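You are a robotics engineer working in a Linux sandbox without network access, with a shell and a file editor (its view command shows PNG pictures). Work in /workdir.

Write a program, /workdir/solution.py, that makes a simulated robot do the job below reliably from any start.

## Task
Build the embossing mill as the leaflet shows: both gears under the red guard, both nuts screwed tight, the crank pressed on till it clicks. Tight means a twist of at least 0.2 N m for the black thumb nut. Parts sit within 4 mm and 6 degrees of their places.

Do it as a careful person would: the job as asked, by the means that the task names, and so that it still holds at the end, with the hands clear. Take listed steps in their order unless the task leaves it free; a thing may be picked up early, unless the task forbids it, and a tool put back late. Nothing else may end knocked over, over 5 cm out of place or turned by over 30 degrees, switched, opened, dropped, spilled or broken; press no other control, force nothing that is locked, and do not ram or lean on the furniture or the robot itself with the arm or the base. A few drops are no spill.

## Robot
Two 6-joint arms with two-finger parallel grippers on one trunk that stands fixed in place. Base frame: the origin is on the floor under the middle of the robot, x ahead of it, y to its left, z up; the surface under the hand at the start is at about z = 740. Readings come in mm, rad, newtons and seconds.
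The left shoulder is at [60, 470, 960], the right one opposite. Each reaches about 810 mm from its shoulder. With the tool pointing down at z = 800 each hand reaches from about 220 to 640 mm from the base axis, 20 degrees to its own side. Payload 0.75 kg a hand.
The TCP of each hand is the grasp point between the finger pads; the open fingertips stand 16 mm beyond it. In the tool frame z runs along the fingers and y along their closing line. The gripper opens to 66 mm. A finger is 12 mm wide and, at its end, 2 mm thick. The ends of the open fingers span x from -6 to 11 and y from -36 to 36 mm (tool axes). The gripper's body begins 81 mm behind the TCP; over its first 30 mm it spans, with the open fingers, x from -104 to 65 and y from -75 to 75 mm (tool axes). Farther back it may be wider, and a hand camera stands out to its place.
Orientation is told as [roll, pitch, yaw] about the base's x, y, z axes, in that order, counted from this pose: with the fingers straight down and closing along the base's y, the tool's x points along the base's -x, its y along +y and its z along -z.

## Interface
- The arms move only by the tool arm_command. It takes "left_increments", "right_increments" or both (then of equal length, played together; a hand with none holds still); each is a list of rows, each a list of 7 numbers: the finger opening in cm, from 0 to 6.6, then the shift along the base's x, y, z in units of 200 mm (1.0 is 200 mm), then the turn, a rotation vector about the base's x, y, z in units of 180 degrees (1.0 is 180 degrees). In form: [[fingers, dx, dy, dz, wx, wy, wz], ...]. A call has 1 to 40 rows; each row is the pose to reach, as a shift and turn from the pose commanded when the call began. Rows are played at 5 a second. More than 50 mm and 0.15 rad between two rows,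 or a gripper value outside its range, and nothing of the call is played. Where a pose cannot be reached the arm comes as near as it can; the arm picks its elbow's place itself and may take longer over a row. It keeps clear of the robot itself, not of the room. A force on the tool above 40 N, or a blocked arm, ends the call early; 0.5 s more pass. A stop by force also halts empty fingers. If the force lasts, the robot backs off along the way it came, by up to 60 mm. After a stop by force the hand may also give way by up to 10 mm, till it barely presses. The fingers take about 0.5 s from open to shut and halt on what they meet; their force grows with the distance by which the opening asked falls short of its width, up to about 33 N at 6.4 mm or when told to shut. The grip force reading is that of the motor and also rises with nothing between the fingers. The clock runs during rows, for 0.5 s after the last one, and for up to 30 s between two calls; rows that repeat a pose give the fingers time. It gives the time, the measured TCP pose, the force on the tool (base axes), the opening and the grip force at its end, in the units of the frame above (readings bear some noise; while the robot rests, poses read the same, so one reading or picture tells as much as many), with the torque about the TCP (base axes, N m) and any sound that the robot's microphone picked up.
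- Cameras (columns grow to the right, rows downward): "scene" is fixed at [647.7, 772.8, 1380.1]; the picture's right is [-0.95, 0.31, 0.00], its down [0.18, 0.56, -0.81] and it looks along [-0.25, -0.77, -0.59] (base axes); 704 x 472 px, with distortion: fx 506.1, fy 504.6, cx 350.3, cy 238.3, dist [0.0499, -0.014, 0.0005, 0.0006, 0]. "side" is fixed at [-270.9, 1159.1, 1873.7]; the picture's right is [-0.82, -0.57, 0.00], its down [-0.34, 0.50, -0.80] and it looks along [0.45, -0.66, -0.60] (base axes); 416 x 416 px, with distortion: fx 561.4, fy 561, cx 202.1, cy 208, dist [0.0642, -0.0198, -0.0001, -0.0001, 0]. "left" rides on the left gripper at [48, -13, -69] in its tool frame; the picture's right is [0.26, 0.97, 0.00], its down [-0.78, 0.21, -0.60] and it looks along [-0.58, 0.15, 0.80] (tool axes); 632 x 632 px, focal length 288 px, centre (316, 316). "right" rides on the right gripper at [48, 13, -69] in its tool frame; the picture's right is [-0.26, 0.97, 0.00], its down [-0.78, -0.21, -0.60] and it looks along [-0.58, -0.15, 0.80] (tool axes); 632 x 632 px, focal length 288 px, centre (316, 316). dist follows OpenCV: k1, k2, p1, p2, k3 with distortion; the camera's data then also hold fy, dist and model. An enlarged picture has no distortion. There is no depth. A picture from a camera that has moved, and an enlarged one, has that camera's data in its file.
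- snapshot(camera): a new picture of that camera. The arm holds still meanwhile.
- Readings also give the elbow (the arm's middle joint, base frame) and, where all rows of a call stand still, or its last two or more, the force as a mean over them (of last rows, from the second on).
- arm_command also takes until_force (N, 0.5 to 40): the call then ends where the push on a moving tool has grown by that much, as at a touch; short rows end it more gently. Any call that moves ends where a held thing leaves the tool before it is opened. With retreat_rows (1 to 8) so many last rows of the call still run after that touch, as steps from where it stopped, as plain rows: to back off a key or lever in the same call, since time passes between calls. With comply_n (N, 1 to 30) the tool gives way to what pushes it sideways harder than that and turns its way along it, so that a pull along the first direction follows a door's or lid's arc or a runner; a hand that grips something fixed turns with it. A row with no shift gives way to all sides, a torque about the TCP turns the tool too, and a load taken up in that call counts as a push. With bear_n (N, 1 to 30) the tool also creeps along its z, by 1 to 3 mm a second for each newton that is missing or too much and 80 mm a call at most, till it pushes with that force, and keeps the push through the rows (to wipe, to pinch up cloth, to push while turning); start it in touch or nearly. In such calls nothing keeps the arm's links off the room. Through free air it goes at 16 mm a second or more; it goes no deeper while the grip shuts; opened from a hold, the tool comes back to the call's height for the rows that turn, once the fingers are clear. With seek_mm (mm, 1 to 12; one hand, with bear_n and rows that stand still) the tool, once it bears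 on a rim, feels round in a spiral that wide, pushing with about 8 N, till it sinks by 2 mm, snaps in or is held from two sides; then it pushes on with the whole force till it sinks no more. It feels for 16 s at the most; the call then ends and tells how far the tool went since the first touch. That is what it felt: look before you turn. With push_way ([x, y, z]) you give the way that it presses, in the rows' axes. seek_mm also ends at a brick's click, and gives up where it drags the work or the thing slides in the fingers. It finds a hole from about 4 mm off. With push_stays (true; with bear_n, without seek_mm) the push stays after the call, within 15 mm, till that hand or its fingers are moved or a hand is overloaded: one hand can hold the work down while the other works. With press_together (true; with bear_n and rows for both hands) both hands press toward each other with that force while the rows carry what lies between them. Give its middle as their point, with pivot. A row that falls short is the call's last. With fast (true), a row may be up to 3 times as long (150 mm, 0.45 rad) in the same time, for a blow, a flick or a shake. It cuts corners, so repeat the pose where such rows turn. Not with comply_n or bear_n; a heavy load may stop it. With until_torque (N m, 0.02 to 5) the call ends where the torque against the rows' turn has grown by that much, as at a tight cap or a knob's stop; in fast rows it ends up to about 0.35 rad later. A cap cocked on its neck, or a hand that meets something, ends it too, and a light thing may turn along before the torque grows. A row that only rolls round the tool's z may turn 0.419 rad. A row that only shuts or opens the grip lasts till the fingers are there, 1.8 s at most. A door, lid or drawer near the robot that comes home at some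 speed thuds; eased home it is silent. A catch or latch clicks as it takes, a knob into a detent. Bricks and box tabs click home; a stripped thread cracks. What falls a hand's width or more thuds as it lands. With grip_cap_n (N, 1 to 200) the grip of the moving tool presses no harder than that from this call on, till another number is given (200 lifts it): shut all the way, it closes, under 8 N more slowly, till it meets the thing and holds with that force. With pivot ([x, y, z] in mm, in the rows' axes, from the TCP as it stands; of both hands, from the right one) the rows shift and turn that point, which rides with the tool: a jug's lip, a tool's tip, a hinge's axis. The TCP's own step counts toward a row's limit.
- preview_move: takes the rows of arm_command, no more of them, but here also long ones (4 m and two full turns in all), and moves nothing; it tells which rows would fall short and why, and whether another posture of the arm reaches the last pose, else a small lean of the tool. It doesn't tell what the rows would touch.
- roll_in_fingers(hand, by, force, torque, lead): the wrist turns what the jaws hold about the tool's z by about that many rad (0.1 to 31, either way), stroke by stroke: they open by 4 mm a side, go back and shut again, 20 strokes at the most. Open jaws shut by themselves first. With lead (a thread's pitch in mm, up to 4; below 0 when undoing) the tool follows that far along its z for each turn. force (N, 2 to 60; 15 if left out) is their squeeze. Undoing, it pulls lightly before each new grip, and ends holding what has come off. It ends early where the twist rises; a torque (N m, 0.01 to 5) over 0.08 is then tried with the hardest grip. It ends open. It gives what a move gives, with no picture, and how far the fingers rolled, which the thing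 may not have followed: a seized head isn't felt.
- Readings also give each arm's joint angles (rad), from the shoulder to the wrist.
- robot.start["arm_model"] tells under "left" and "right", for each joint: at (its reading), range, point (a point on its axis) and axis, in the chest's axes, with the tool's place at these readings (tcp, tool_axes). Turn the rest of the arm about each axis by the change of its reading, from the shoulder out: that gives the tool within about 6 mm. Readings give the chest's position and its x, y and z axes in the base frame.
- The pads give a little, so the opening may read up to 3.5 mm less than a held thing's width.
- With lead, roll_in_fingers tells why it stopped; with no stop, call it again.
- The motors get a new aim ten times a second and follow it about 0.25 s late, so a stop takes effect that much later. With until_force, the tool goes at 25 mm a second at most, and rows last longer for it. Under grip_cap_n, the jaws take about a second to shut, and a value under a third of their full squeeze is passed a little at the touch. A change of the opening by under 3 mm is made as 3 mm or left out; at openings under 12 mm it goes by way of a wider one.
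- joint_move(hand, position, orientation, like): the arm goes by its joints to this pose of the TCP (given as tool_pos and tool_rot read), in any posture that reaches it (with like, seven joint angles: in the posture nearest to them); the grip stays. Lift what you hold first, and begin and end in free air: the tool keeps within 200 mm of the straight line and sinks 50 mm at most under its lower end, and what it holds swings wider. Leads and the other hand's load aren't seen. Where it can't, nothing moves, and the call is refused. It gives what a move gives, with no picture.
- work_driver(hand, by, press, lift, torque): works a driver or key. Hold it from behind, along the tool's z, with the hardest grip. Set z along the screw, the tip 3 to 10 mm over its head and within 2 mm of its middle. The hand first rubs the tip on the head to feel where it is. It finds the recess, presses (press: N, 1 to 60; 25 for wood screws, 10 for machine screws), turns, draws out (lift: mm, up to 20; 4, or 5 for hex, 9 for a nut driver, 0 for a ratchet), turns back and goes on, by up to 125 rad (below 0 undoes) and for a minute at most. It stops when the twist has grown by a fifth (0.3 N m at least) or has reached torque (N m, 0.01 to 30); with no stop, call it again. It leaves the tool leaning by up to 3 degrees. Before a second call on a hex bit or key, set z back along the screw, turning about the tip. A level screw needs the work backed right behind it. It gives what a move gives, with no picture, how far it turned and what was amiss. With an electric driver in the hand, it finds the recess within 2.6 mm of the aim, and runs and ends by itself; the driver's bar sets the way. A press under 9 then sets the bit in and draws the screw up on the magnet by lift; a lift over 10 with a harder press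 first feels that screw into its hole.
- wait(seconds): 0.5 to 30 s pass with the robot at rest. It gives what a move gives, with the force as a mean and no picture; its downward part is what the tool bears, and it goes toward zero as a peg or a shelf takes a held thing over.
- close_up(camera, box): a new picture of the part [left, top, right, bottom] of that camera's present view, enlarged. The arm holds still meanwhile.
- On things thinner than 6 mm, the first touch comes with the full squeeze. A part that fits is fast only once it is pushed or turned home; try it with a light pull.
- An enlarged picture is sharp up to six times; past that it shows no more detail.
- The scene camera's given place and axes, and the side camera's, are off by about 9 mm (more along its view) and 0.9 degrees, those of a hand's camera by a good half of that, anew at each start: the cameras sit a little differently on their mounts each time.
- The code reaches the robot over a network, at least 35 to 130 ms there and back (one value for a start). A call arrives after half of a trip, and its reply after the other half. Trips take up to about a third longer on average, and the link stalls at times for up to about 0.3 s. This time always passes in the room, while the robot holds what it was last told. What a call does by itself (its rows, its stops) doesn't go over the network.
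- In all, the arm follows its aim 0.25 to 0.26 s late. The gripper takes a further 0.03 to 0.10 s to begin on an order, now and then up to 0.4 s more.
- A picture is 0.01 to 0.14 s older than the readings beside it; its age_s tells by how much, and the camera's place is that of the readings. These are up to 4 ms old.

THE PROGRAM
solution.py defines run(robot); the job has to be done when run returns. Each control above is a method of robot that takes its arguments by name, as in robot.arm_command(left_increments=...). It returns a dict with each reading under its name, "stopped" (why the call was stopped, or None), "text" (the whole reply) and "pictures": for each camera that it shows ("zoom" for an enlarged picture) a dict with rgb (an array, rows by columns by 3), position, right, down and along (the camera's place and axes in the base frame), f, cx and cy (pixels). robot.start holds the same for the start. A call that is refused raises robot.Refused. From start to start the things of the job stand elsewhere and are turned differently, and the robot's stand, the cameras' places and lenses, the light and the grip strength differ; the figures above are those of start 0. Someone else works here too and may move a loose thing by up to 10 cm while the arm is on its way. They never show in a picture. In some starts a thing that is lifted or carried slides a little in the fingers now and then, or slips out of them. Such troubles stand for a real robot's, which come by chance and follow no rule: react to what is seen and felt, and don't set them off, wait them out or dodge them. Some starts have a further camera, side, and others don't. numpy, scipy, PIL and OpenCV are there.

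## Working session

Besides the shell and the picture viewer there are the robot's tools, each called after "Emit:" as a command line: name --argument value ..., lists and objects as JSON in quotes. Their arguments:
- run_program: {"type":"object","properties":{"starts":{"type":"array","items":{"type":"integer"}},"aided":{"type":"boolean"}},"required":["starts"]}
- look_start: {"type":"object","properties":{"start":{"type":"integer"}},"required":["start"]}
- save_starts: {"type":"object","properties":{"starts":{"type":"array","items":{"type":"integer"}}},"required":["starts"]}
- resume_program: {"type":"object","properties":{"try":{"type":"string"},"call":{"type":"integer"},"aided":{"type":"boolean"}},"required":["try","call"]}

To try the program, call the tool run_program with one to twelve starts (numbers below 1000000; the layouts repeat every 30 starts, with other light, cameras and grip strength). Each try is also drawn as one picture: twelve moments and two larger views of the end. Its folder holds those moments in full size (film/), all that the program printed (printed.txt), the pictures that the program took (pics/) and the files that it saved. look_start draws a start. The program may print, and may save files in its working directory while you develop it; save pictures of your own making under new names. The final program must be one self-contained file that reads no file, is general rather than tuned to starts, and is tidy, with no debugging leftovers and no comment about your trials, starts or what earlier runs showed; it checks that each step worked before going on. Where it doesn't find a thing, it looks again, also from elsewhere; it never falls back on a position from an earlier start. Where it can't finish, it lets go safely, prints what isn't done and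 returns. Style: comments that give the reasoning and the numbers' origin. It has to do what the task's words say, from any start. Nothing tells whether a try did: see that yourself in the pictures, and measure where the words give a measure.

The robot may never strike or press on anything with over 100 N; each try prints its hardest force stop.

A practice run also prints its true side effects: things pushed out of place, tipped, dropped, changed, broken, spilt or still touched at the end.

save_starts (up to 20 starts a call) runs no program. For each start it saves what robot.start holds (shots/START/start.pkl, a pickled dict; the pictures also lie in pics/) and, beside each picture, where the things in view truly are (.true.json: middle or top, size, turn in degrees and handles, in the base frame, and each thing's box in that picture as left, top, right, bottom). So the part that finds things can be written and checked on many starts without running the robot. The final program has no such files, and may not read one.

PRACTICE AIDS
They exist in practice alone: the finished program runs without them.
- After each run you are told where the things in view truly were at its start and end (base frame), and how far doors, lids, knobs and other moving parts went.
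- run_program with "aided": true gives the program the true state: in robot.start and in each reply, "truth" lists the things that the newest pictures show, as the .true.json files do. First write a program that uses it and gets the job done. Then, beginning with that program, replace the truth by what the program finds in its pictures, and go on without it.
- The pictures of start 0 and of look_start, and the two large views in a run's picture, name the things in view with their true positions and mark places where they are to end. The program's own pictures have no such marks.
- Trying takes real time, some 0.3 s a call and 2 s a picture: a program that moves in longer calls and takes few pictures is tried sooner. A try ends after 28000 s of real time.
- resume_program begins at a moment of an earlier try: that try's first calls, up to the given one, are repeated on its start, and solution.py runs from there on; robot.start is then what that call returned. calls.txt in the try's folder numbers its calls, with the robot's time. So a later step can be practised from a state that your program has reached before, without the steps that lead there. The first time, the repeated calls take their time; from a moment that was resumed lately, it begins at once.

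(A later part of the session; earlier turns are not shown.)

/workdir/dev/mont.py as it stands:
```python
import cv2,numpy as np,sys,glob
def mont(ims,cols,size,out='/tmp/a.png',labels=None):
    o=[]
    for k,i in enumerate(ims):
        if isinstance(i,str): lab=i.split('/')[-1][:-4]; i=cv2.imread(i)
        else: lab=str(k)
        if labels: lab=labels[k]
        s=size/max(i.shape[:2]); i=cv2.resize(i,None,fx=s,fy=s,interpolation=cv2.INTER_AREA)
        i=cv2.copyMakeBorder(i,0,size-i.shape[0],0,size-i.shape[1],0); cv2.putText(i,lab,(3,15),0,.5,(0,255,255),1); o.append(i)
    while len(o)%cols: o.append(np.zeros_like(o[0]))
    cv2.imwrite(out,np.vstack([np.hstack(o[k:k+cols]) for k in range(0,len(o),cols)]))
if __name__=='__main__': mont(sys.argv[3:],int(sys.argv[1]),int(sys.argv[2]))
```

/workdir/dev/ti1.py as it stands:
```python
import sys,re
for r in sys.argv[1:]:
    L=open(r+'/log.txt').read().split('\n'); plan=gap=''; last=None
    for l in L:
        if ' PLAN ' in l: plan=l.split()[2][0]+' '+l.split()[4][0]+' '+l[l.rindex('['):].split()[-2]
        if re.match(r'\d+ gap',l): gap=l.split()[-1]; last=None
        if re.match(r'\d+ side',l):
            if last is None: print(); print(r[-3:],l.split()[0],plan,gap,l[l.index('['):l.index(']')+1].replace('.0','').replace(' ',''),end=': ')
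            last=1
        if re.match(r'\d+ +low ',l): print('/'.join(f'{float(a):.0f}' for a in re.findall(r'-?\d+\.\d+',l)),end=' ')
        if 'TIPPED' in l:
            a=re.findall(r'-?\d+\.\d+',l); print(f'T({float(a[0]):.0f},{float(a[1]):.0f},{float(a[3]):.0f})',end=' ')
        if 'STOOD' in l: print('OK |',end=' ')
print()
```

```bash
cd /workdir; python3 dev/ti1.py runs/037_* | grep -v " g " | cut -c1-260
```

```text
180 289 t l 50.0 58.0 [-100]: -6/-3/0 -7/-3/-3 -1/-2/-6 T(-1,2,-7) OK | -7/-5/-2 -1/-2/-6 T(-1,2,-6) OK | -5/-4/-2 -1/-2/-6 T(-1,3,-5) OK | 
180 344 t l -50.0 58.0 [10-0]: -5/-2/-3 -0/-1/-6 T(0,1,-7) OK | -5/-4/-2 -0/-1/-5 T(-0,1,-5) OK | -7/-2/-2 -0/-1/-5 T(0,1,-7) OK | 
183 295 t l 50.0 58.0 [-100]: -5/-2/-2 -1/-2/-5 T(0,-2,-8) OK | -6/-4/-3 -1/-3/-6 T(0,-2,-8) OK | -6/-4/-3 -1/-3/-6 T(0,-2,-7) OK | 
183 364 t l -50.0 58.0 [10-0]: -4/-4/-3 
183 392 t l -50.0 58.0 [10-0]: -4/-5/-3 
183 418 t l -50.0 58.0 [10-0]: -4/-4/-3 
183 444 t l -50.0 58.0 [10-0]: -3/-4/-3 
183 470 t l -50.0 58.0 [10-0]: -4/-4/-4 
183 498 t l -50.0 58.0 [10-0]: -4/-4/-4 
183 525 t l -50.0 58.0 [10-0]: -3/-4/-5 
183 551 t l -50.0 58.0 [10-0]: 
183 575 t l -50.0 58.0 [10-0]: -4/-5/-3 
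183 603 t l -50.0 58.0 [10-0]: -3/-4/-5 
183 629 t l -50.0 58.0 [10-0]: 
183 653 t l -50.0 58.0 [10-0]: -4/-4/-4 
183 681 t l -50.0 58.0 [10-0]: -4/-4/-4 
184 311 t l 50.0 58.0 [-100]: -5/-4/-2 -1/-2/-7 T(0,-1,-7) OK | -4/-5/-3 -1/-2/-6 T(-0,-1,-6) OK | -6/-3/-2 -1/-2/-5 T(-0,-1,-8) OK | 
184 429 t l -50.0 58.0 [-1-00]: -6/-3/-3 0/-2/-6 T(0,1,-6) OK | -6/-5/-3 0/-2/-6 T(-1,2,-6) OK | -7/-5/-3 -0/-2/-6 T(0,1,-6) OK | 
190 338 t l 50.0 58.0 [-100]: -5/-4/-3 -0/-1/-6 T(-1,2,-7) OK | -4/-4/-3 0/0/-5 T(-1,1,-7) OK | -5/-5/-3 -1/-2/-6 T(-1,2,-5) OK | 
190 422 t l -50.0 58.0 [10-0]: -5/-4/-3 -1/-1/-6 T(-0,1,-6) OK | -7/-5/-3 -1/-1/-6 T(-1,1,-6) OK | -5/-5/-2 -1/-1/-6 T(-0,1,-8) OK | 
192 314 t l 50.0 58.0 [-100]: -6/-4/-2 -2/-3/-7 T(-1,3,-5) OK | -5/-2/-3 -1/-2/-7 T(-1,3,-6) OK | -6/-4/-2 -1/-2/-6 T(-1,3,-6) OK | 
193 307 t l 50.0 58.0 [-100]: -6/-4/-3 -1/-2/-6 T(-0,-0,-6) OK | -6/-4/-3 -1/-2/-6 T(-0,-0,-6) OK | -4/-4/-2 -1/-2/-6 T(-0,-0,-5) OK | 
193 357 t l -50.0 58.0 [10-0]: -3/-3/-2 -1/-0/-6 T(-0,2,-8) OK | -4/-4/-3 -0/-1/-6 T(0,1,-6) OK | -6/-5/-2 -0/-2/-5 T(-0,1,-7) OK | 
194 312 t l 50.0 58.0 [-100]: -5/-4/-0 -4/-2/-3 -2/-2/-6 T(-1,-0,-5) OK | -4/-5/-2 -1/-2/-5 T(-0,-1,-6) OK | -7/-4/-3 -1/-1/-6 T(-0,-0,-5) OK | 
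194 382 t l -50.0 58.0 [10-0]: -4/-3/-3 -0/-0/-6 T(-0,2,-8) OK | -4/-6/-2 -0/-0/-6 T(0,2,-9) OK | -3/-2/-3 -0/-0/-6 T(0,2,-9) OK | 
199 346 t l 50.0 58.0 [-100]: -4/-4/-3 -1/-2/-6 T(-0,-1,-6) OK | -6/-3/-3 -1/-2/-6 T(-0,-0,-7) OK | -4/-4/-2 -1/-2/-4 -1/-2/-5 T(-1,-0,-4) OK | 
199 467 t l -50.0 58.0 [10-0]: -7/-2/-3 -1/-0/-6 T(0,2,-9) OK | -5/-2/-2 -1/-0/-6 T(-0,1,-8) OK | -5/-2/-3 -1/-0/-6 T(-0,1,-8) OK | 
205 257 t l 50.0 58.0 [-100]: -5/-4/-3 -1/-2/-6 T(-0,-1,-7) OK | -7/-3/-3 -1/-2/-6 T(-0,-0,-8) OK | -5/-5/-3 -1/-2/-6 T(-0,-0,-6) OK | 
205 345 t r -50.0 58.0 [10-0]: -6/-3/-3 0/-2/-6 T(0,2,-7) OK | -7/-3/-2 0/-1/-5 T(0,1,-7) OK | -7/-3/-2 0/0/-5 T(0,1,-6) OK | 
```

```bash
cd /workdir; for s in 183 192 203; do echo == $s; grep -E "PLAN|SETBACK|CHECKPOINT|SAID|FIT " runs/037_start$s/log.txt | cut -c1-135 | awk '!a[substr($0,5)]++' | tail -26; done
```

```text
== 183
94 CHECKPOINT surveyed 186.0 cpu 138 MB 252 
156     SAID arm_command stopped in row 18 (right hand): the force on the tool passed its limit at 40 N (the readings are from after th
188 CHECKPOINT dragged 375.8 cpu 152 MB 252 
188 PLAN guard 2.96 left SHOVE [669.0  80.2 745.3] [-138.0    0.0    0.0] 
207 PLAN guard 7.33 left False [528.3  76.4 747.8] [295.0 225.0 749.4] 
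223 PLAN guard 4.16 left False [331.9 255.8 748.3] [360.0 450.0 740.0] 
239 PLAN guard 0.54 left True [360.9 448.3 787.3] [-66.3   0.0   4.8] 
283 CHECKPOINT guard 531.4 cpu 163 MB 252 
283 PLAN table 4.15 left True [646.3 359.5 773.6] [ 0.0 50.0  4.8] 
337 CHECKPOINT table 608.3 cpu 171 MB 252 
337 PLAN table 3.43 left False [680.5 272.2 774.7] [340.0 260.0 740.0] 
353 PLAN table 0.5 left True [341.9 257.4 768.7] [  0.0 -50.0   4.8] 
372 FIT it does not show in the fingers 
373 SETBACK it does not show in the fingers  @fill>bring>fit>insert>tip_again>tip_in>hook>measure
381 PLAN table 0.48 left True [359.2 448.6 767.3] [  0.0 -50.0   4.8] 
407 PLAN table 0.48 left True [359.3 449.6 767.3] [  0.0 -50.0   4.8] 
433 PLAN table 0.48 left True [360.1 448.9 767.3] [  0.0 -50.0   4.8] 
459 PLAN table 0.47 left True [360.4 448.8 767.1] [  0.0 -50.0   4.8] 
487 PLAN table 0.47 left True [360.1 448.9 767.0] [  0.0 -50.0   4.8] 
513 PLAN table 0.47 left True [360.7 448.8 767.1] [  0.0 -50.0   4.8] 
540 PLAN table 0.48 left True [359.8 449.0 767.1] [  0.0 -50.0   4.8] 
564 PLAN table 0.48 left True [359.8 448.9 766.9] [  0.0 -50.0   4.8] 
592 PLAN table 0.48 left True [358.7 448.8 767.1] [  0.0 -50.0   4.8] 
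618 PLAN table 0.48 left True [360.8 449.2 766.9] [  0.0 -50.0   4.8] 
642 PLAN table 0.48 left True [360.2 448.9 766.9] [  0.0 -50.0   4.8] 
670 PLAN table 0.48 left True [360.6 448.5 767.1] [  0.0 -50.0   4.8] 
== 192
93 CHECKPOINT surveyed 152.3 cpu 97 MB 228 
184     SAID arm_command stopped in row 10 (right hand): the force on the tool passed its limit at 40 N (the readings are from after th
229 CHECKPOINT dragged 397.8 cpu 118 MB 228 
229 PLAN guard 0.52 left True [577.8 233.3 795.2] [-66.3   0.0   4.8] 
271 CHECKPOINT guard 449.5 cpu 121 MB 228 
271 PLAN table 7.37 left False [654.3 380.3 751.9] [341.2 230.0 746.5] 
287 PLAN table 4.17 left False [375.1 225.1 751.9] [280.0 240.0 740.0] 
303 PLAN table 1.1 left True [280.4 238.1 765.6] [ 0.0 50.0  4.8] 
354 CHECKPOINT table 569.1 cpu 135 MB 247 
354 PLAN table 4.76 left SHOVE [770.8 280.2 750.7] [-24.0 138.0   0.0] 
368 PLAN table 3.0 left SHOVE [767.1 320.3 750.6] [-12.0 -12.0   0.0] 
379 PLAN table 10.45 left False [763.4 310.5 750.9] [460.0  28.8 746.5] 
381 SETBACK there is no room for the fingers  @fill>bring>pick
383 PLAN table 2.95 left SHOVE [762.5 312.5 750.1] [18.0 12.0  0.0] 
394 PLAN table 4.7 left SHOVE [781.0 324.8 750.5] [-72.0  90.0   0.0] 
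405 PLAN table 4.27 left SHOVE [781.1 326.2 750.5] [  6.0 -18.0   0.0] 
416 PLAN table 4.03 left SHOVE [787.6 308.4 751.9] [  0.0 -18.0   0.0] 
427 PLAN table 4.54 left SHOVE [789.2 291.6 750.5] [-18.0   0.0   0.0] 
438 PLAN table 4.95 left SHOVE [781.6 289.9 750.7] [ -6.0 -18.0   0.0] 
449 PLAN table 4.09 left SHOVE [780.5 275.2 750.0] [  0.0 138.0   0.0] 
462 PLAN table 4.43 left SHOVE [783.3 316.2 750.7] [  0.0 -18.0   0.0] 
473 PLAN table 4.12 left SHOVE [784.1 294.3 750.5] [-18.0   0.0   0.0] 
484 PLAN table 4.09 left SHOVE [781.4 293.9 751.0] [12.0 18.0  0.0] 
552 SETBACK no grip reaches the part  @fill>bring>choose_step
== 203
83 CHECKPOINT surveyed 150.5 cpu 95 MB 228 
206 CHECKPOINT dragged 361.2 cpu 112 MB 228 
206 PLAN guard 5.05 left False [728.9 325.7 764.5] [290.0 380.0 740.0] 
210 SETBACK it is not where it was  @fill>bring>pick>check_place
212 PLAN white 6.14 left False [691.6 366.5 749.5] [290.0 380.0 750.4] 
215 SETBACK there is no room for the fingers  @fill>bring>pick
217 PLAN guard 2.59 left SHOVE [727.4 330.8 766.0] [ -6.0 -18.0   0.0] 
229 PLAN table 2.09 left False [595.5 277.5 775.5] [340.0 310.0 740.0] 
245 PLAN guard 2.3 left SHOVE [703.8 283.0 765.6] [-6.0 42.0  0.0] 
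256 PLAN guard 2.3 left SHOVE [686.4 292.7 762.4] [18.0 12.0  0.0] 
267 PLAN table 2.11 left False [600.5 378.3 771.7] [270.0 390.0 740.0] 
283 PLAN guard 2.3 left SHOVE [705.0 336.5 756.6] [ 12.0 -12.0   0.0] 
294 PLAN white 4.28 left False [689.7 371.5 750.8] [290.0 180.0 750.4] 
311 PLAN guard 2.32 left SHOVE [720.0 297.4 762.4] [  0.0 138.0   0.0] 
323 PLAN guard 2.3 left SHOVE [722.5 328.6 752.1] [  0.0 -18.0   0.0] 
334 PLAN guard 2.32 left SHOVE [725.0 296.1 764.9] [18.0 12.0  0.0] 
345 PLAN guard 2.33 left SHOVE [732.4 321.7 759.6] [-12.0  12.0   0.0] 
432 SETBACK no grip reaches the part  @fill>bring>choose_step
```

```bash
cd /workdir; awk '$1>=360 && $1<=373 || $1>=392 && $1<=399' runs/037_start183/log.txt | cut -c1-150 | grep -v "corner\|local"; python3 dev/mont.py 4 400 $(awk '$1>=360 && $1<=373 || $1>=392 && $1<=399' runs/037_start183/log.txt | grep " held" | tail -8 | awk '{printf "runs/037_start183/fit/%03d.jpg ", substr($NF,2)}')
```

```text
361 held 0.64 10 [ 1.2 -0.1  0.2] [ 0.1 -0.1  0.0] 57.2 #144
362 travel [1.1 0.5 2.9] [ 2.0  8.3 -4.8  1.4  2.3 -2.5]  
363 held 0.8 0 [-1.6  1.0  0.9] [-0.7 -1.2 -0.1] 57.2 #145
364 base 0.82 77 #146
364 room 0.06 5.54 
364 side [ 1.0  0.0 -0.0] 1.81 inf 
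366 held 0.91 0 [ 0.5  0.0 -0.1] [0.0 0.7 0.2] 57.2 #147
366   LEANED [-3.9  2.0  0.0] over entry 5.3 left 17.2 [12.0 10.1 -0.3] [-0.2  3.0 -3.6] 
368 held 0.9 0 [ 0.8 -0.1 -0.4] [0.2 1.1 0.1] 57.2 #149
368   LEANED [-4.0  2.6  0.0] over entry 8.24 left 20.14 [11.8  9.8 -0.4] [-0.5  4.8 -2.8] 
370 held 0.94 0 [-0.4 -0.0  0.2] [ 0.0 -0.6 -0.0] 57.2 #151
370   HOOK [-3.2  3.7  0.0] over entry 0.7 left 12.6 [13.5  9.7 -0.1] [-1.3  7.0 -3.4] 
370      low [-3.5 -4.1 -2.8] 
372 held 0.0 10 [-0.0 -0.0  0.0] [-0.0  0.0  0.0] 57.2 #153
372 FIT it does not show in the fingers 
373 SETBACK it does not show in the fingers  @fill>bring>fit>insert>tip_again>tip_in>hook>measure
392 base 0.81 68 #160
392 room 0.06 6.09 
392 side [ 1.0  0.0 -0.0] 2.58 inf 
394 held 0.92 0 [ 1.0 -0.0 -0.4] [0.1 1.2 0.2] 57.2 #161
394   LEANED [-3.1  2.7  0.0] over entry 6.86 left 18.76 [11.7  9.8 -0.0] [-0.2  2.5 -3.4] 
396 held 0.94 0 [-0.4 -0.0  0.2] [ 0.0 -0.4 -0.0] 57.2 #163
396   HOOK [-3.5  4.4  0.0] over entry 0.23 left 12.13 [13.7  9.9  0.0] [ 0.8 -3.5 -1.4] 
396      low [-3.8 -4.8 -3.3] 
398 held 0.0 10 [-0.0 -0.0  0.0] [-0.0 -0.0  0.0] 57.2 #165
398 FIT it does not show in the fingers 
399 SETBACK it does not show in the fingers  @fill>bring>fit>insert>tip_again>tip_in>hook>measure
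```

View /tmp/a.png

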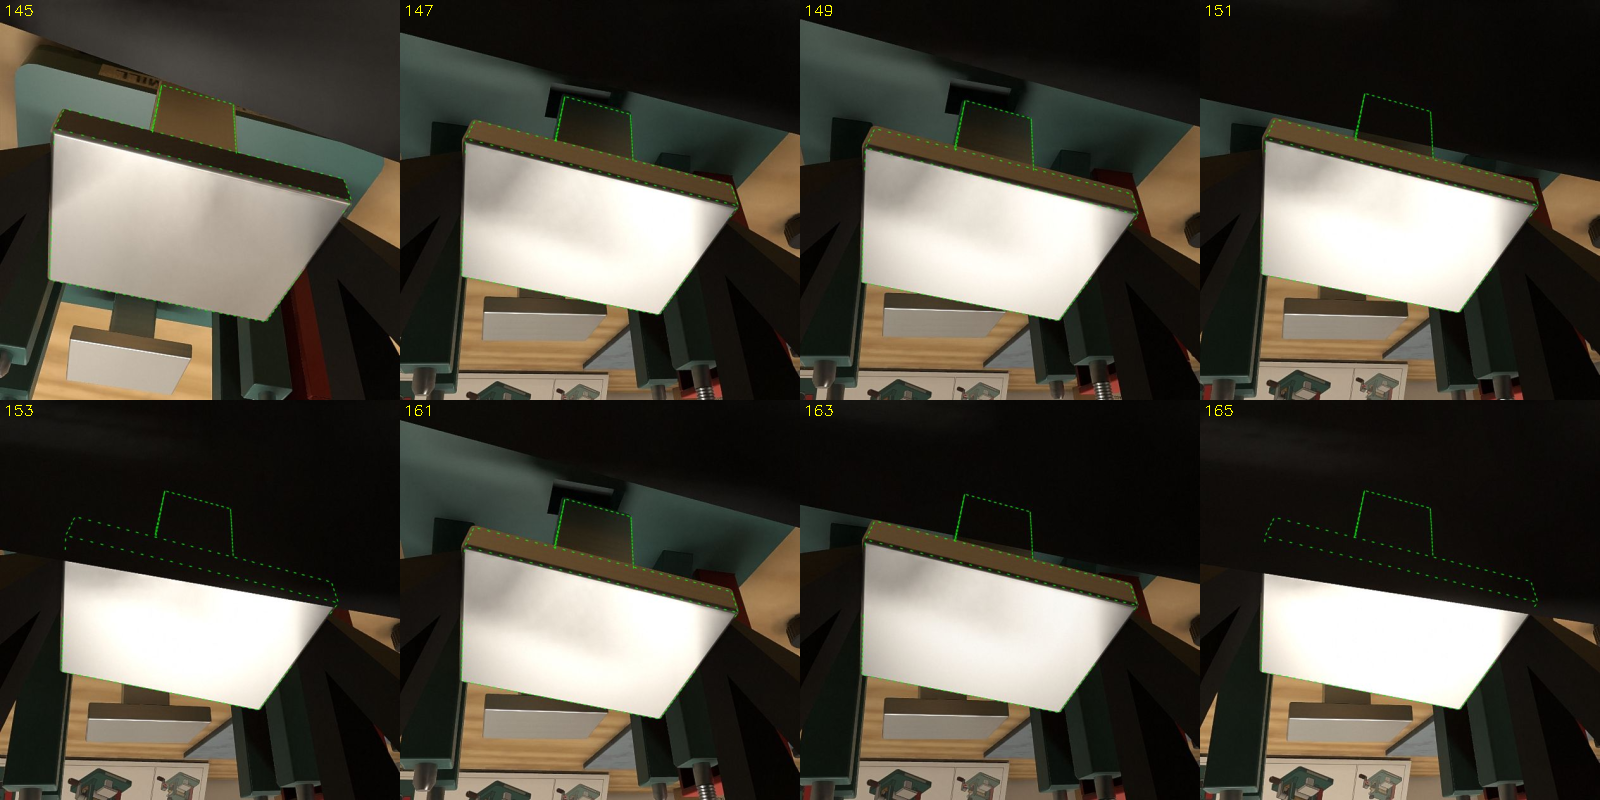

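```bash
cd /workdir; awk '$1>=354 && $1<=416' runs/037_start192/log.txt | grep -E "PLAN|see|shoved|pressed" | cut -c1-140; echo; awk '$1>=206 && $1<=266' runs/037_start203/log.txt | grep -E "PLAN|see guard|shoved|pressed|SETB"| cut -c1-140
```

```text
354 see table 0.8 140 [-0.1 -0.3 -0.6] [-0.3 -0.2  0.1] [338.5  26.5 744.2] #134
354 PLAN table 4.76 left SHOVE [770.8 280.2 750.7] [-24.0 138.0   0.0] 
356 see table 0.56 249 [-0.7  0.4 -1.8] [-2.0 -1.7 -1.1] [741.4 276.0 741.3] #135
361 pressed [ 0.8 -0.2  6.6] [-2.3  0.4  8.5] 
363 see table 0.69 75 [-1.8 -1.5  6.0] [ 1.3  0.7 -1.9] [739.4 289.0 747.3] #136
363 shoved [-2.6 14.8  0.0] [ 1.5 12.2  6.1] [ 4.4 -2.5  7.4] 7.37 
365 see table 0.72 56 [ 3.5 -3.8 -0.1] [  0.2  -0.4 -10.2] [735.8 322.0 747.3] #137
365 shoved [-8.6 49.3  0.0] [-4.5 47.4  5.0] [16.1 -5.2  6.0] None 
368 see table 0.69 220 [ 5.8 -3.3 -3.9] [ -0.4   1.8 -10.6] [738.0 322.4 743.5] #138
368 PLAN table 3.0 left SHOVE [767.1 320.3 750.6] [-12.0 -12.0   0.0] 
370 see table 0.63 249 [-0.5  0.0  0.2] [ 0.2 -2.8  0.1] [737.5 322.4 743.6] #139
374 pressed [0.3 2.5 2.3] [-10.3   2.7   7.3] 
376 see table 0.88 9 [0.5 3.8 2.1] [-1.3 -2.5  2.3] [726.9 311.9 745.7] #140
376 shoved [-12.0 -12.0   0.0] [-10.0 -13.9   1.2] [-10.9   4.9   6.4] None 
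379 see table 0.56 264 [ 8.2  2.7 -1.0] [-1.4  0.6  2.9] [734.6 310.9 742.6] #141
379 PLAN table 10.45 left False [763.4 310.5 750.9] [460.0  28.8 746.5] 
381 see table 0.67 249 [-1.2  1.9  0.4] [-0.0  2.3  0.3] [733.4 312.8 743.1] #142
383 PLAN table 2.95 left SHOVE [762.5 312.5 750.1] [18.0 12.0  0.0] 
385 see table 0.59 220 [-2.9 -0.4  3.7] [ 1.6 -3.3  0.7] [730.5 312.4 746.8] #143
389 pressed [-0.9  0.5 -1.4] [-8.4  1.8  2.6] 
391 see table 0.74 62 [ 0.1 -1.5  0.8] [ 0.7  1.0 -5.6] [749.2 327.6 747.6] #144
391 shoved [18.0 12.0  0.0] [18.7 16.1 -1.5] [-18.4   3.9   3.2] 8.19 
394 see table 0.73 250 [ 2.9  0.3 -4.4] [-0.3  1.9 -0.2] [752.1 327.9 743.2] #145
394 PLAN table 4.7 left SHOVE [781.0 324.8 750.5] [-72.0  90.0   0.0] 
396 see table 0.65 249 [ 0.9 -0.1 -0.7] [ 0.0 -1.9  0.1] [752.9 327.8 742.4] #146
400 pressed [1.4 0.9 6.0] [-6.3  1.3  8.7] 
402 see table 0.67 97 [ 7.6 -8.6  4.0] [-0.3 -1.2 -0.2] [750.7 329.2 746.4] #147
402 shoved [-9.4 11.7  0.0] [-7.6  9.2  2.7] [-3.6 -0.1  5.8] 12.9 
405 see table 0.73 250 [ 1.4  0.4 -3.2] [ 0.6  3.2 -0.6] [752.2 329.7 743.2] #148
405 PLAN table 4.27 left SHOVE [781.1 326.2 750.5] [  6.0 -18.0   0.0] 
407 see table 0.62 249 [ 0.8  0.0 -0.7] [-0.0 -2.0 -0.0] [753.0 329.7 742.6] #149
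411 pressed [ 2.0 -0.2  7.1] [-6.6 -0.5  7.8] 
413 see table 0.68 128 [ 0.5 -0.4  4.8] [-1.7 -0.3  0.0] [758.1 311.2 747.4] #150
413 shoved [  6.0 -18.0   0.0] [  8.1 -18.7   6.1] [-7.4  3.3  7.6] 6.25 
416 see table 0.67 249 [ 0.8  0.1 -3.8] [1.1 0.2 1.0] [758.9 311.4 743.5] #151
416 PLAN table 4.03 left SHOVE [787.6 308.4 751.9] [  0.0 -18.0   0.0] 

206 PLAN guard 5.05 left False [728.9 325.7 764.5] [290.0 380.0 740.0] 
210 see guard 0.77 237 [-96.7  21.8   1.8] [ -33.3 -176.6    0.2] [680.8 338.3 766.6] #45
210 SETBACK it is not where it was  @fill>bring>pick>check_place
212 PLAN white 6.14 left False [691.6 366.5 749.5] [290.0 380.0 750.4] 
215 see guard 0.65 236 [-2.1  1.6 -0.3] [-0.1  0.2 -0.1] [678.8 340.0 766.2] #47
215 SETBACK there is no room for the fingers  @fill>bring>pick
217 PLAN guard 2.59 left SHOVE [727.4 330.8 766.0] [ -6.0 -18.0   0.0] 
219 see guard 0.76 223 [ 1.3 -0.0 -0.3] [-0.1 -0.1  0.0] [680.1 339.9 765.9] #48
224 pressed [1.2 0.4 2.6] [-3.7  0.6  5.9] 
226 see guard 0.43 164 [0.5 0.5 1.2] [ 0.5 -7.7 -8.6] [669.5 315.0 767.1] #49
226 shoved [ -6.0 -18.0   0.0] [-11.2 -24.6  -2.1] [-6.2  1.6  2.3] 20.95 
229 see guard 0.56 274 [-12.3 -15.6  -4.7] [-0.5  3.9 -0.1] [657.2 299.4 762.4] #50
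229 PLAN table 2.09 left False [595.5 277.5 775.5] [340.0 310.0 740.0] 
232 see guard 0.13 181 [-0.9  1.2 -0.4] [-1.3  2.8  0.3] [656.4 300.7 762.0] #52
245 PLAN guard 2.3 left SHOVE [703.8 283.0 765.6] [-6.0 42.0  0.0] 
247 see guard 0.52 273 [-0.1  2.8 -0.5] [ 4.4 -2.7  0.1] [657.1 302.3 761.9] #57
251 pressed [-2.1  0.9 -7.1] [ 3.5 -1.7  1.0] 
253 see guard 0.18 36 [-2.9 -7.0 -0.9] [-1.4  1.0  4.0] [650.0 318.8 761.0] #58
253 shoved [-2.1 14.8  0.0] [ -7.1  24.4 -18.3] [-0.2 -0.3 -4.5] None 
256 see guard 0.6 253 [-13.2 -16.9  -1.6] [-4.7  4.2  0.1] [639.7 309.0 760.4] #59
256 PLAN guard 2.3 left SHOVE [686.4 292.7 762.4] [18.0 12.0  0.0] 
258 see guard 0.59 252 [-0.8 -0.1 -0.6] [ 4.8 -0.9  0.1] [638.9 308.9 759.8] #60
262 pressed [-5.2  0.8 -9.5] [ 1.7 -0.2 -0.4] 
264 see guard 0.58 43 [-3.9 -8.1 -0.0] [-3.8  1.2 -0.4] [656.0 320.0 759.8] #61
264 shoved [18.0 12.0  0.0] [14.8 20.0 -9.8] [-4.3  2.8  0.0] None 
```

```bash
cd /workdir; python3 dev/mont.py 5 330 runs/037_start192/fit/{135,136,137,138,140}.jpg runs/037_start192/fit/{144,145,147,148,150}.jpg runs/037_start203/fit/{045,048,049,050,058}.jpg
```

```text
(no output)
```

View /tmp/a.png

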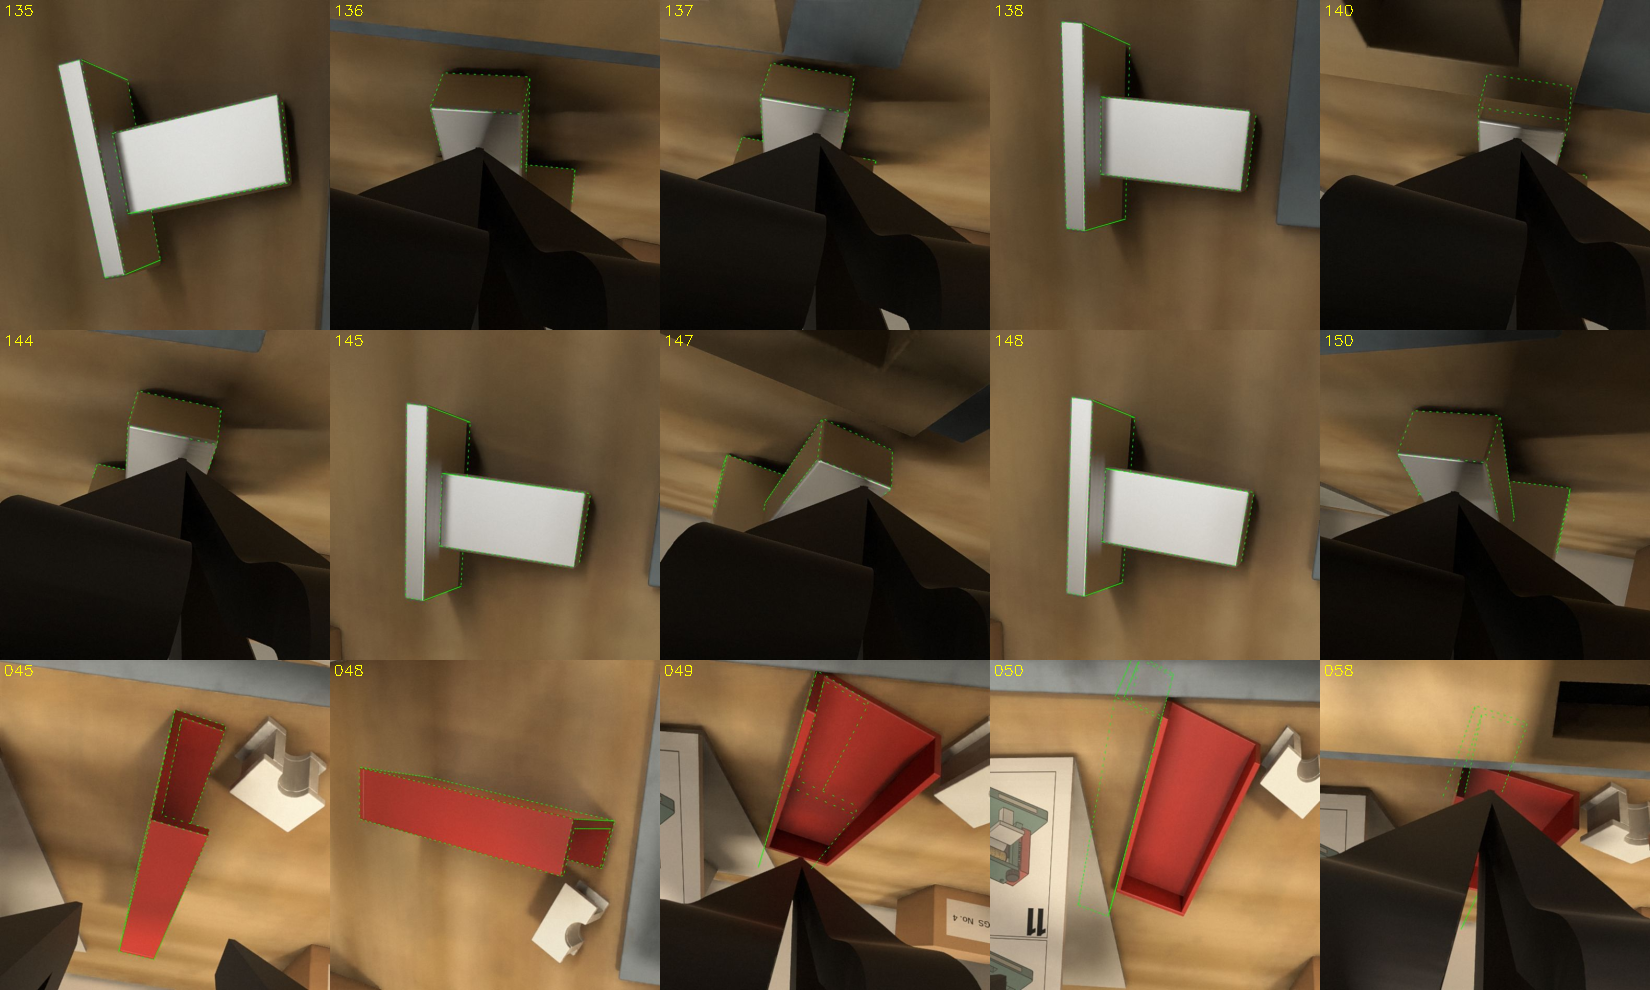

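```bash
cd /workdir; echo -n "guard see: "; grep -h " see guard" runs/03[5-7]_*/log.txt | awk '{print $4}' | sort -n | awk '{a[NR]=$1} END{print NR; for(i=1;i<=36;i++) printf "%s ",a[i]; print ""}'; grep " see guard" runs/03[5-7]_*/log.txt | awk '$4<0.7' | cut -c6-60 | grep -v 037_start203 | tr '\n' ';'; echo; grep -h "^      guard" runs/03[5-7]_*/log.txt | sed 's/.*\[//' | tr '\n' ' '; echo; awk '/^3[4-9][0-9] |^4[0-9][0-9] |^      /' runs/037_start203/log.txt | grep -E "guard|FIXT|SETB|PLAN" | tail -12 | cut -c1-260
```

```text
guard see: 356
0.05 0.06 0.13 0.13 0.13 0.13 0.13 0.16 0.17 0.18 0.2 0.21 0.28 0.3 0.31 0.31 0.34 0.37 0.43 0.43 0.43 0.44 0.45 0.48 0.49 0.49 0.49 0.5 0.5 0.5 0.51 0.52 0.53 0.55 0.55 0.55 
035_start183/log.txt:652 see guard 0.3 211 [24.8 11.2  ;035_start183/log.txt:656 see guard 0.13 204 [0.4 0.0 1.;035_start183/log.txt:675 see guard 0.31 206 [30.1 13.6 ;035_start183/log.txt:679 see guard 0.13 204 [-0.2 -3.6 ;035_start183/log.txt:698 see guard 0.28 203 [13.1 14.4 ;035_start183/log.txt:702 see guard 0.13 204 [ 1.0  1.5 ;035_start184/log.txt:664 see guard 0.06 176 [15.5  8.8 ;035_start184/log.txt:666 see guard 0.05 207 [-7.0 -0.4 ;035_start184/log.txt:731 see guard 0.55 78 [ 0.4  0.3 -;035_start184/log.txt:733 see guard 0.6 189 [ 1.1  0.9 -;035_start184/log.txt:773 see guard 0.43 203 [-0.5  1.4 ;035_start184/log.txt:775 see guard 0.5 204 [-1.0 -4.4 -;035_start184/log.txt:777 see guard 0.44 204 [ 0.3  0.8 ;035_start184/log.txt:784 see guard 0.43 204 [0.2 0.7 0.;035_start184/log.txt:787 see guard 0.31 253 [5.4 1.1 3.;035_start191/log.txt:722 see guard 0.34 329 [-1.9  1.9 ;036_start184/log.txt:195 see guard 0.63 137 [ 0.4 -1.7 ;036_start184/log.txt:200 see guard 0.13 176 [20.7  5.7 ;036_start184/log.txt:202 see guard 0.16 219 [-3.2 19.6 ;036_start191/log.txt:262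 see guard 0.66 175 [ 1.6 -2.1 ;036_start203/log.txt:206 see guard 0.65 240 [-1.7  1.1 ;036_start203/log.txt:216 see guard 0.67 327 [-1.1 -3.2 ;
89.4 72.8]  72.7 87.5]  90.0 88.3]  87.6 94.0]  88.1 94.2]  88.7 81.5]  79.1 88.3]  75.4 79.6]  87.7 85.4]  86.2 85.9]  81.6 70.7]  80.5 71.3]  87.4 84.9]  87.9 89.2]  85.2 84.6]  82.9 75.4]  89.9 72.9]  89.4 90.2]  81.8 91.3]  90.3 92.7]  81.5 70.6]  80.6 70.9]  87.1 88.9]  91.7 91.7]  89.1 71.4]  80.9 70.9]  82.9 74.6]  89.4 74.8]  89.4 88.5]  81.9 92.2]  81.8 75.0]  87.8 89.4]  90.6 91.6]  88.9 65.8]  76.5 86.4]  79.8 70.8]  73.6 84.1]  81.9 89.9]  
345 see guard 0.45 317 [-11.8   9.0  -1.9] [ 2.1  4.1 -0.1] [686.3 339.5 762.6] #86
345 PLAN guard 2.33 left SHOVE [732.4 321.7 759.6] [-12.0  12.0   0.0] 
347 see guard 0.5 322 [-2.3  2.8 -2.0] [7.9 0.2 0.5] [684.0 342.3 760.7] #87
353 see guard 0.49 129 [ 1.8 10.9  2.1] [20.5 -5.1  1.5] [672.5 369.5 762.8] #88
356 see guard 0.2 353 [ -2.9 -11.3   0.4] [-3.6  1.2 -4.4] [669.6 358.2 763.2] #89
358   flip guard 0.55 273 0.46 250 0.8 
358 see guard 0.55 273 [-11.9 -16.3  -6.9] [-3.0  6.9  2.2] [660.6 353.2 755.9] #90
368 SURVEY 14 0 ['guard', 'table', 'crank', 'white', 'spacer', 'bronze'] cpu 163
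381 SURVEY 27 27 ['guard', 'table', 'crank', 'bronze'] cpu 191
      guard [728.9 312.9 748.0] up [10.0 -0.1  0.0] [73.6 84.1] 
432 FIXTURES [ 693.0  259.0  693.0 -167.0  721.0 -167.0  721.0  259.0] [300.0  28.0  -1.5] 
432 SETBACK no grip reaches the part  @fill>bring>choose_step
```

```bash
cd /workdir; cat src/k_survey.py src/j_topview.py; grep FIXTURES runs/037_start{192,203}/log.txt | cut -c1-330
```

```text
# ----------------------------------------------------------------------------------------
# Finding the parts. Each patch of a fitting colour is enlarged and searched for the part's
# edges, and each pose found is tried on the pictures from the other lookouts.
# ----------------------------------------------------------------------------------------

# In the order of search: what may hide others, or is unmistakable, comes first.
COLOURS = {'guard': 'red', 'plate': 'green', 'brass': 'gold', 'steel': 'grey', 'table': 'grey', 'crank': 'grey',
           'white': 'light', 'spacer': 'dark', 'nut': 'dark', 'bronze': 'gold'}


class Spot:
    """A patch in a top view, the kinds that it has yet to be searched for, and an enlarged picture."""

    def __init__(self, top, points, kinds, view):
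        self.top, self.points, self.kinds, self.view = top, points, kinds, view
        self.untried = list(kinds)


class Finding(Thing):
    def __init__(self, kind, T, cov, odds):
        super().__init__(kind.shape, T, kind, cov)
        self.odds, self.evidence, self.scores = odds, 0.0, []

    def sure(self):
        return sum(score > self.kind.clear + 0.08 for score in self.scores) >= 2


class Survey:
    def __init__(self, known, wanted):
        """`wanted` gives for each name how many such parts are missing from `known`."""
        self.known, self.wanted = [thing for thing in known if thing.kind], wanted
        self.tops, self.spots, self.findings = [], [], []
        self.visited = []           # where puzzle() has sent the camera
        self.leaflet = [thing for thing in known if not thing.kind and thing.shape.high[2] > 100]

    def open_kinds(self):
        names = [finding.kind.name for finding in self.result(sure=True)]
        return [KINDS[name] for name in COLOURS if names.count(name) < self.wanted.get(name, 0)]

    def explained(self, spot, things):
        return at_cells(morph(spot.top.cover(things + self.leaflet), cv2.MORPH_DILATE, 8), spot.points).mean() > 0.55

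    def add(self, view):
        """Takes a whole picture in, and enlarges what is new in it."""
        top, wanted, zooms = TopView(view), self.open_kinds(), []
        self.tops.append(top)
        self.find_leaflet()
        solid = self.known + self.result(sure=True)
        for colour in dict.fromkeys(COLOURS[kind.name] for kind in wanted):
            # A part may also have fallen on the base.
            cover = top.cover(self.leaflet + [thing for thing in solid if colour == 'green' or thing.kind.name != 'base'])
            for patch in patches(top.masks[colour] & ~morph(cover | top.leaflet, cv2.MORPH_DILATE, 10), 110):
                points = GROUND_POINTS[patch]
                length = max(cv2.minAreaRect(points[:, :2].astype(np.float32))[1])
                kinds = [kind for kind in wanted if COLOURS[kind.name] == colour and 0.65 < length / kind.shape.radius < 4.5]
                if kinds:
                    rim = circle(max(max(kind.shape.radius for kind in kinds) * 1.3, length / 2) + 10, sides=8)
                    rim = points.mean(0) + np.insert(rim, 2, 0, 1)
                    fitting = [zoom for zoom in zooms if zoom.shows(rim) == 1]
                    zooms += [] if fitting else [close_view(view.arm, rim, 5)]
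                    self.spots.append(Spot(top, points, kinds, (fitting or zooms)[-1]))
        sure = self.result(sure=True)
        for finding in self.findings:
            if not any(overlap(finding, other) for other in sure):
                self.test(finding, top)

    def test(self, finding, top):
        """Refines a pose by a lookout's best picture of it, and adds up what speaks for it."""
        def shown(view):
            return view.shows(finding.corners()) * (1 + 1e-5 * view.f)

        view = max((spot.view for spot in self.spots if spot.top is top), key=shown, default=None)
        cells = top.cover([finding]) & top.seen
        if view is None or shown(view) < 0.6 or cells.sum() < 20:
            return
        solid = self.known + [other for other in self.result(sure=True) if not overlap(finding, other)]
        # From one lookout to the next, the arm's calibration is off by about 1.5 mm.
        fit = refine(finding.shape, finding.T, finding.cov + spread(1.5, 0.5), view.camera(), view,
                     screens(view, finding, solid), reach_mm=3.0)
        colour = top.masks[COLOURS[finding.kind.name]][cells].mean()
        if fit.score > max(finding.kind.least, 0.42) and colour > 0.2 and fit.count * finding.shape.step > 3 * finding.shape.radius:
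            finding.T, finding.cov = fit.T, fit.cov
            finding.evidence += finding.odds * evidence(finding.shape, fit) * (1 - top.bare[cells].mean()) ** 2
            finding.scores.append(fit.score)

    def examine(self, spot, kind):
        at = spot.points.mean(0) - 4 * UP
        deck = at + (spot.top.eye - at) * (TABLE_Z + DECK_Z - at[2]) / (spot.top.eye[2] - at[2])
        if at_cells(ground_mask(thing.corners() for thing in self.known if thing.kind.name == 'base'), deck):
            at = deck
        blockers = screens(spot.view, Thing(kind.shape, pose(at - kind.shape.middle)), self.known + self.result(sure=True))
        reach = max(8 + 0.5 * kind.shape.radius, np.ptp(spot.points, axis=0).max() / 2 - kind.shape.radius / 2)
        for odds, T, cov in find(kind, spot.view, at, reach, blockers):
            finding = Finding(kind, gear_first(T, spot.view) if kind.name in ('steel', 'brass') else T, cov, odds)
            for top in sorted(self.tops, key=lambda top: top is not spot.top):
                self.test(finding, top)
            if max(finding.scores, default=0) > kind.clear:
                self.findings.append(finding)

    def identify(self):
        """Searches the spots, largest first, till each kind is found in full."""
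        for kind in self.open_kinds():
            for spot in sorted((spot for spot in self.spots if kind in spot.untried), key=lambda spot: -len(spot.points)):
                if kind in self.open_kinds() and not self.explained(spot, self.result(sure=True)):
                    spot.untried.remove(kind)
                    self.examine(spot, kind)
                    for other in self.spots:
                        other.view.forget()

    def result(self, sure=False):
        """The best findings, no two in one place and no more of a kind than are missing."""
        chosen = []
        for finding in sorted(self.findings, key=lambda finding: -finding.evidence):
            if (sum(other.kind is finding.kind for other in chosen) < self.wanted[finding.kind.name]
                    and not any(overlap(finding, other) for other in chosen + self.known)):
                chosen.append(finding)
        return [finding for finding in chosen if finding.sure() or not sure]

    def puzzle(self):
        """The point that most deserves a closer look, or None."""
        found, wanted = self.result(), self.open_kinds()
        spots = [spot for spot in self.spots if set(spot.kinds) & set(wanted) and not self.explained(spot, found)]
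        points = ([finding.centre() for finding in found if not finding.sure()]
                  + [spot.points.mean(0) for spot in sorted(spots, key=lambda spot: -len(spot.points))])
        for point in points:
            if all(norm(point - other) > 50 for other in self.visited):
                self.visited.append(point)
                return tuple(point)
        return None

    def votes(self, colour, things=()):
        return sum(1.0 * (top.masks[colour] & ~top.cover(things) & ~top.leaflet) for top in self.tops)

    def find_leaflet(self):
        """It is a card that leans back by 32 degrees; only its foot shows where it truly is."""
        sheets = patches(sum(1.0 * top.leaflet for top in self.tops) > self.votes('wood'), 2500)
        if sheets:
            sheet = max(sheets, key=np.sum)
            nearest = np.where(sheet, GROUND_POINTS[..., 0], np.inf).min(0)
            foot = sheet & (abs(GROUND_POINTS[..., 0] - np.median(nearest[nearest < np.inf]) - 8) < 16)
            self.leaflet = [slab(foot, TABLE_Z + 260, np.tan(30 * DEG))]

    def fixtures(self, things):
        """Boxes round the mats, the wooden holder and the leaflet."""
        mat, wood = self.votes('mat', things), self.votes('wood', things)
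        mats = [slab(patch, MAT_Z) for patch in patches(morph(mat > wood, cv2.MORPH_OPEN, 14), 9000)]
        inside = morph(ground_mask(thing.corners() for thing in mats), cv2.MORPH_ERODE, 10)
        holders = [slab(patch, HOLDER_Z) for patch in patches(morph(inside & (wood > mat), cv2.MORPH_OPEN, 14), 1500)]
        return mats + holders + self.leaflet


def overlap(a, b):
    """Whether two things would take up the same room."""
    small, large = sorted((a, b), key=lambda thing: thing.shape.radius)
    if norm(a.centre() - b.centre()) > a.shape.radius + b.shape.radius:
        return False
    return (large.shape.distance(apply(inv(large.T) @ small.T, small.shape.skin)) < 1.5).mean() > 0.2
# ----------------------------------------------------------------------------------------
# The table from above: a whole picture, laid flat on it, tells by colour where things stand.
# Colours are taken in logarithms and against the wood's own, which cancels light and camera.
# ----------------------------------------------------------------------------------------

WORK_AREA = (GROUND_POINTS[..., 0] > 205) & (GROUND_POINTS[..., 0] < BACK_X) & (abs(GROUND_POINTS[..., 1] + 30) < 560)


def morph(mask, operation, mm):
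    size = int(mm / CELL) | 1
    return cv2.morphologyEx(mask.astype(np.uint8), operation, cv2.getStructuringElement(cv2.MORPH_ELLIPSE, (size, size))) > 0


def patches(mask, least_area):
    """The connected parts of a mask that have at least so many square mm."""
    count, labels, stats, _ = cv2.connectedComponentsWithStats(mask.astype(np.uint8))
    return [labels == k for k in range(1, count) if stats[k, cv2.CC_STAT_AREA] * CELL ** 2 >= least_area]


def slab(patch, top, lean=0.0):
    """The smallest box round a patch, from the table up to `top`, leaning away from the robot."""
    points = GROUND_POINTS[patch][:, :2].astype(np.float32)
    middle, size, degrees = cv2.minAreaRect(points)
    foot = np.insert(cv2.boxPoints(((0, 0), np.add(size, CELL), degrees)), 2, 0, 1)
    shape = Shape([Solid(foot, foot + (top - TABLE_Z) * np.array([lean, 0, 1]))], (), 20.0)
    return Thing(shape, pose((*middle, TABLE_Z)))


class TopView:
    """`seen` marks the cells that the picture shows well, `masks` those of each colour."""

    def __init__(self, view):
        camera = view.camera()
        self.eye = camera[:3, 3]
        P = apply(inv(camera), GROUND_POINTS)
        uv = view.project(P)
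        seen = WORK_AREA & view.holds(uv, 2) & (P[..., 2] > 0) & (unit(self.eye - GROUND_POINTS)[..., 2] > np.cos(55 * DEG))
        for shape, place, _ in view.fingers():
            back = inv(place)
            seen[seen] = ~shape.hides(apply(back, P[seen]), back[:3, 3], 2.0)
        image = cv2.GaussianBlur(view.rgb.astype(np.float32), (0, 0), 0.6)
        log = np.log(cv2.remap(image, uv.astype(np.float32), None, cv2.INTER_LINEAR) + 4)
        warmth = log[..., 0] - log[..., 2]
        log -= np.median(log[seen & (warmth > np.percentile(warmth[seen], 80) - 0.12)], 0)
        bright, red, blue = log[..., 1], log[..., 0] - log[..., 1], log[..., 2] - log[..., 1]

        def around(values):
            return cv2.medianBlur((values * seen * 60 + 128).clip(0, 255).astype(np.uint8), 35) / 60 - 128 / 60

        # Measured (red, blue): wood (0, 0), mat (-0.25, 0.39), black, white and steel (-0.18, 0.34),
        # bronze (0.1, -0.35), brass (0, -0.2), the guard (0.85, 0.2), green paint (-0.53, 0.3).
        neutral = (blue > 0.2) & (red > -0.36) & (red < 0)
        grey = neutral & ((red > -0.205) | (bright < around(bright) - 0.33) | (bright > 0.17))
        # On a mat, glinting bronze is no yellower than wood, but it is smaller than the wooden holder.
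        warm = seen & (blue < around(blue) - 0.3)
        for patch in patches(warm, 900):
            warm &= ~patch
        masks = {'red': red > 0.42, 'green': red < -0.35, 'gold': ((blue < -0.14) | warm) & (red < 0.42), 'grey': grey,
                 'dark': grey & (bright < -0.1), 'light': grey & (bright > 0.12), 'mat': neutral & ~grey,
                 'wood': (abs(red) < 0.1) & (abs(blue) < 0.14)}
        self.seen = seen
        self.masks = {colour: morph(morph(mask & seen, cv2.MORPH_CLOSE, 6), cv2.MORPH_OPEN, 6) for colour, mask in masks.items()}
        self.bare = (self.masks['wood'] | self.masks['mat']) & ~self.masks['gold']
        # The leaflet is the one light patch beyond the parts that is wider than any of them.
        sheet = morph(self.masks['grey'] & (GROUND_POINTS[..., 0] > 640), cv2.MORPH_CLOSE, 30)
        sheet = cv2.morphologyEx(sheet.astype(np.uint8), cv2.MORPH_OPEN, np.ones((5, int(140 / CELL) | 1)))
        self.leaflet = ground_mask(GROUND_POINTS[patch] for patch in patches(sheet, 2500))

    def flatten(self, P):
        """Where points above the table show on it."""
        return self.eye + (P - self.eye) * (MAT_Z - self.eye[2]) / np.minimum(P[..., 2:] - self.eye[2], -20)

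    def cover(self, things):
        """The cells that these things hide."""
        return ground_mask(self.flatten(apply(thing.T, solid.corners)) for thing in things for solid in thing.shape.solids)

    def base_middle(self, others):
        """The base is the largest green patch. None if there is none."""
        green = self.masks['green'] & ~self.leaflet & ~self.cover(others)
        share = cv2.GaussianBlur(green.astype(np.float32), (0, 0), 50 / CELL)
        cell = np.unravel_index(share.argmax(), share.shape)
        if share[cell] < 0.32:      # the top plate, with a quarter of the base's area, gives 0.28
            return None
        return GROUND_POINTS[cell] + (self.eye - GROUND_POINTS[cell]) * 20 / (self.eye[2] - MAT_Z)
runs/037_start192/log.txt:93 FIXTURES [ 433.0 -470.8  694.3 -493.5  717.0 -232.6  455.7 -209.8] [461.0  83.0 721.0  83.0 721.0 345.0 461.0 345.0] [667.0 179.0 715.0 179.0 715.0 325.0 667.0 325.0] [ 751.0 -249.0  775.0 -249.0  775.0  175.0  751.0  175.0] [284.0  28.0  -1.5] 
runs/037_start192/log.txt:552 FIXTURES [ 751.0 -249.0  775.0 -249.0  775.0  175.0  751.0  175.0] [284.0  28.0  -1.5] 
runs/037_start203/log.txt:83 FIXTURES [ 383.6 -449.8  642.0 -475.1  667.3 -215.6  409.0 -190.4] [405.0 131.0 665.0 131.0 665.0 393.0 405.0 393.0] [608.2 287.2 653.2 284.4 658.4 368.4 613.4 371.2] [ 693.0 -167.0  721.0 -167.0  721.0  257.0  693.0  257.0] [300.0  28.0  -1.5] 
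runs/037_start203/log.txt:432 FIXTURES [ 693.0  259.0  693.0 -167.0  721.0 -167.0  721.0  259.0] [300.0  28.0  -1.5] 
```

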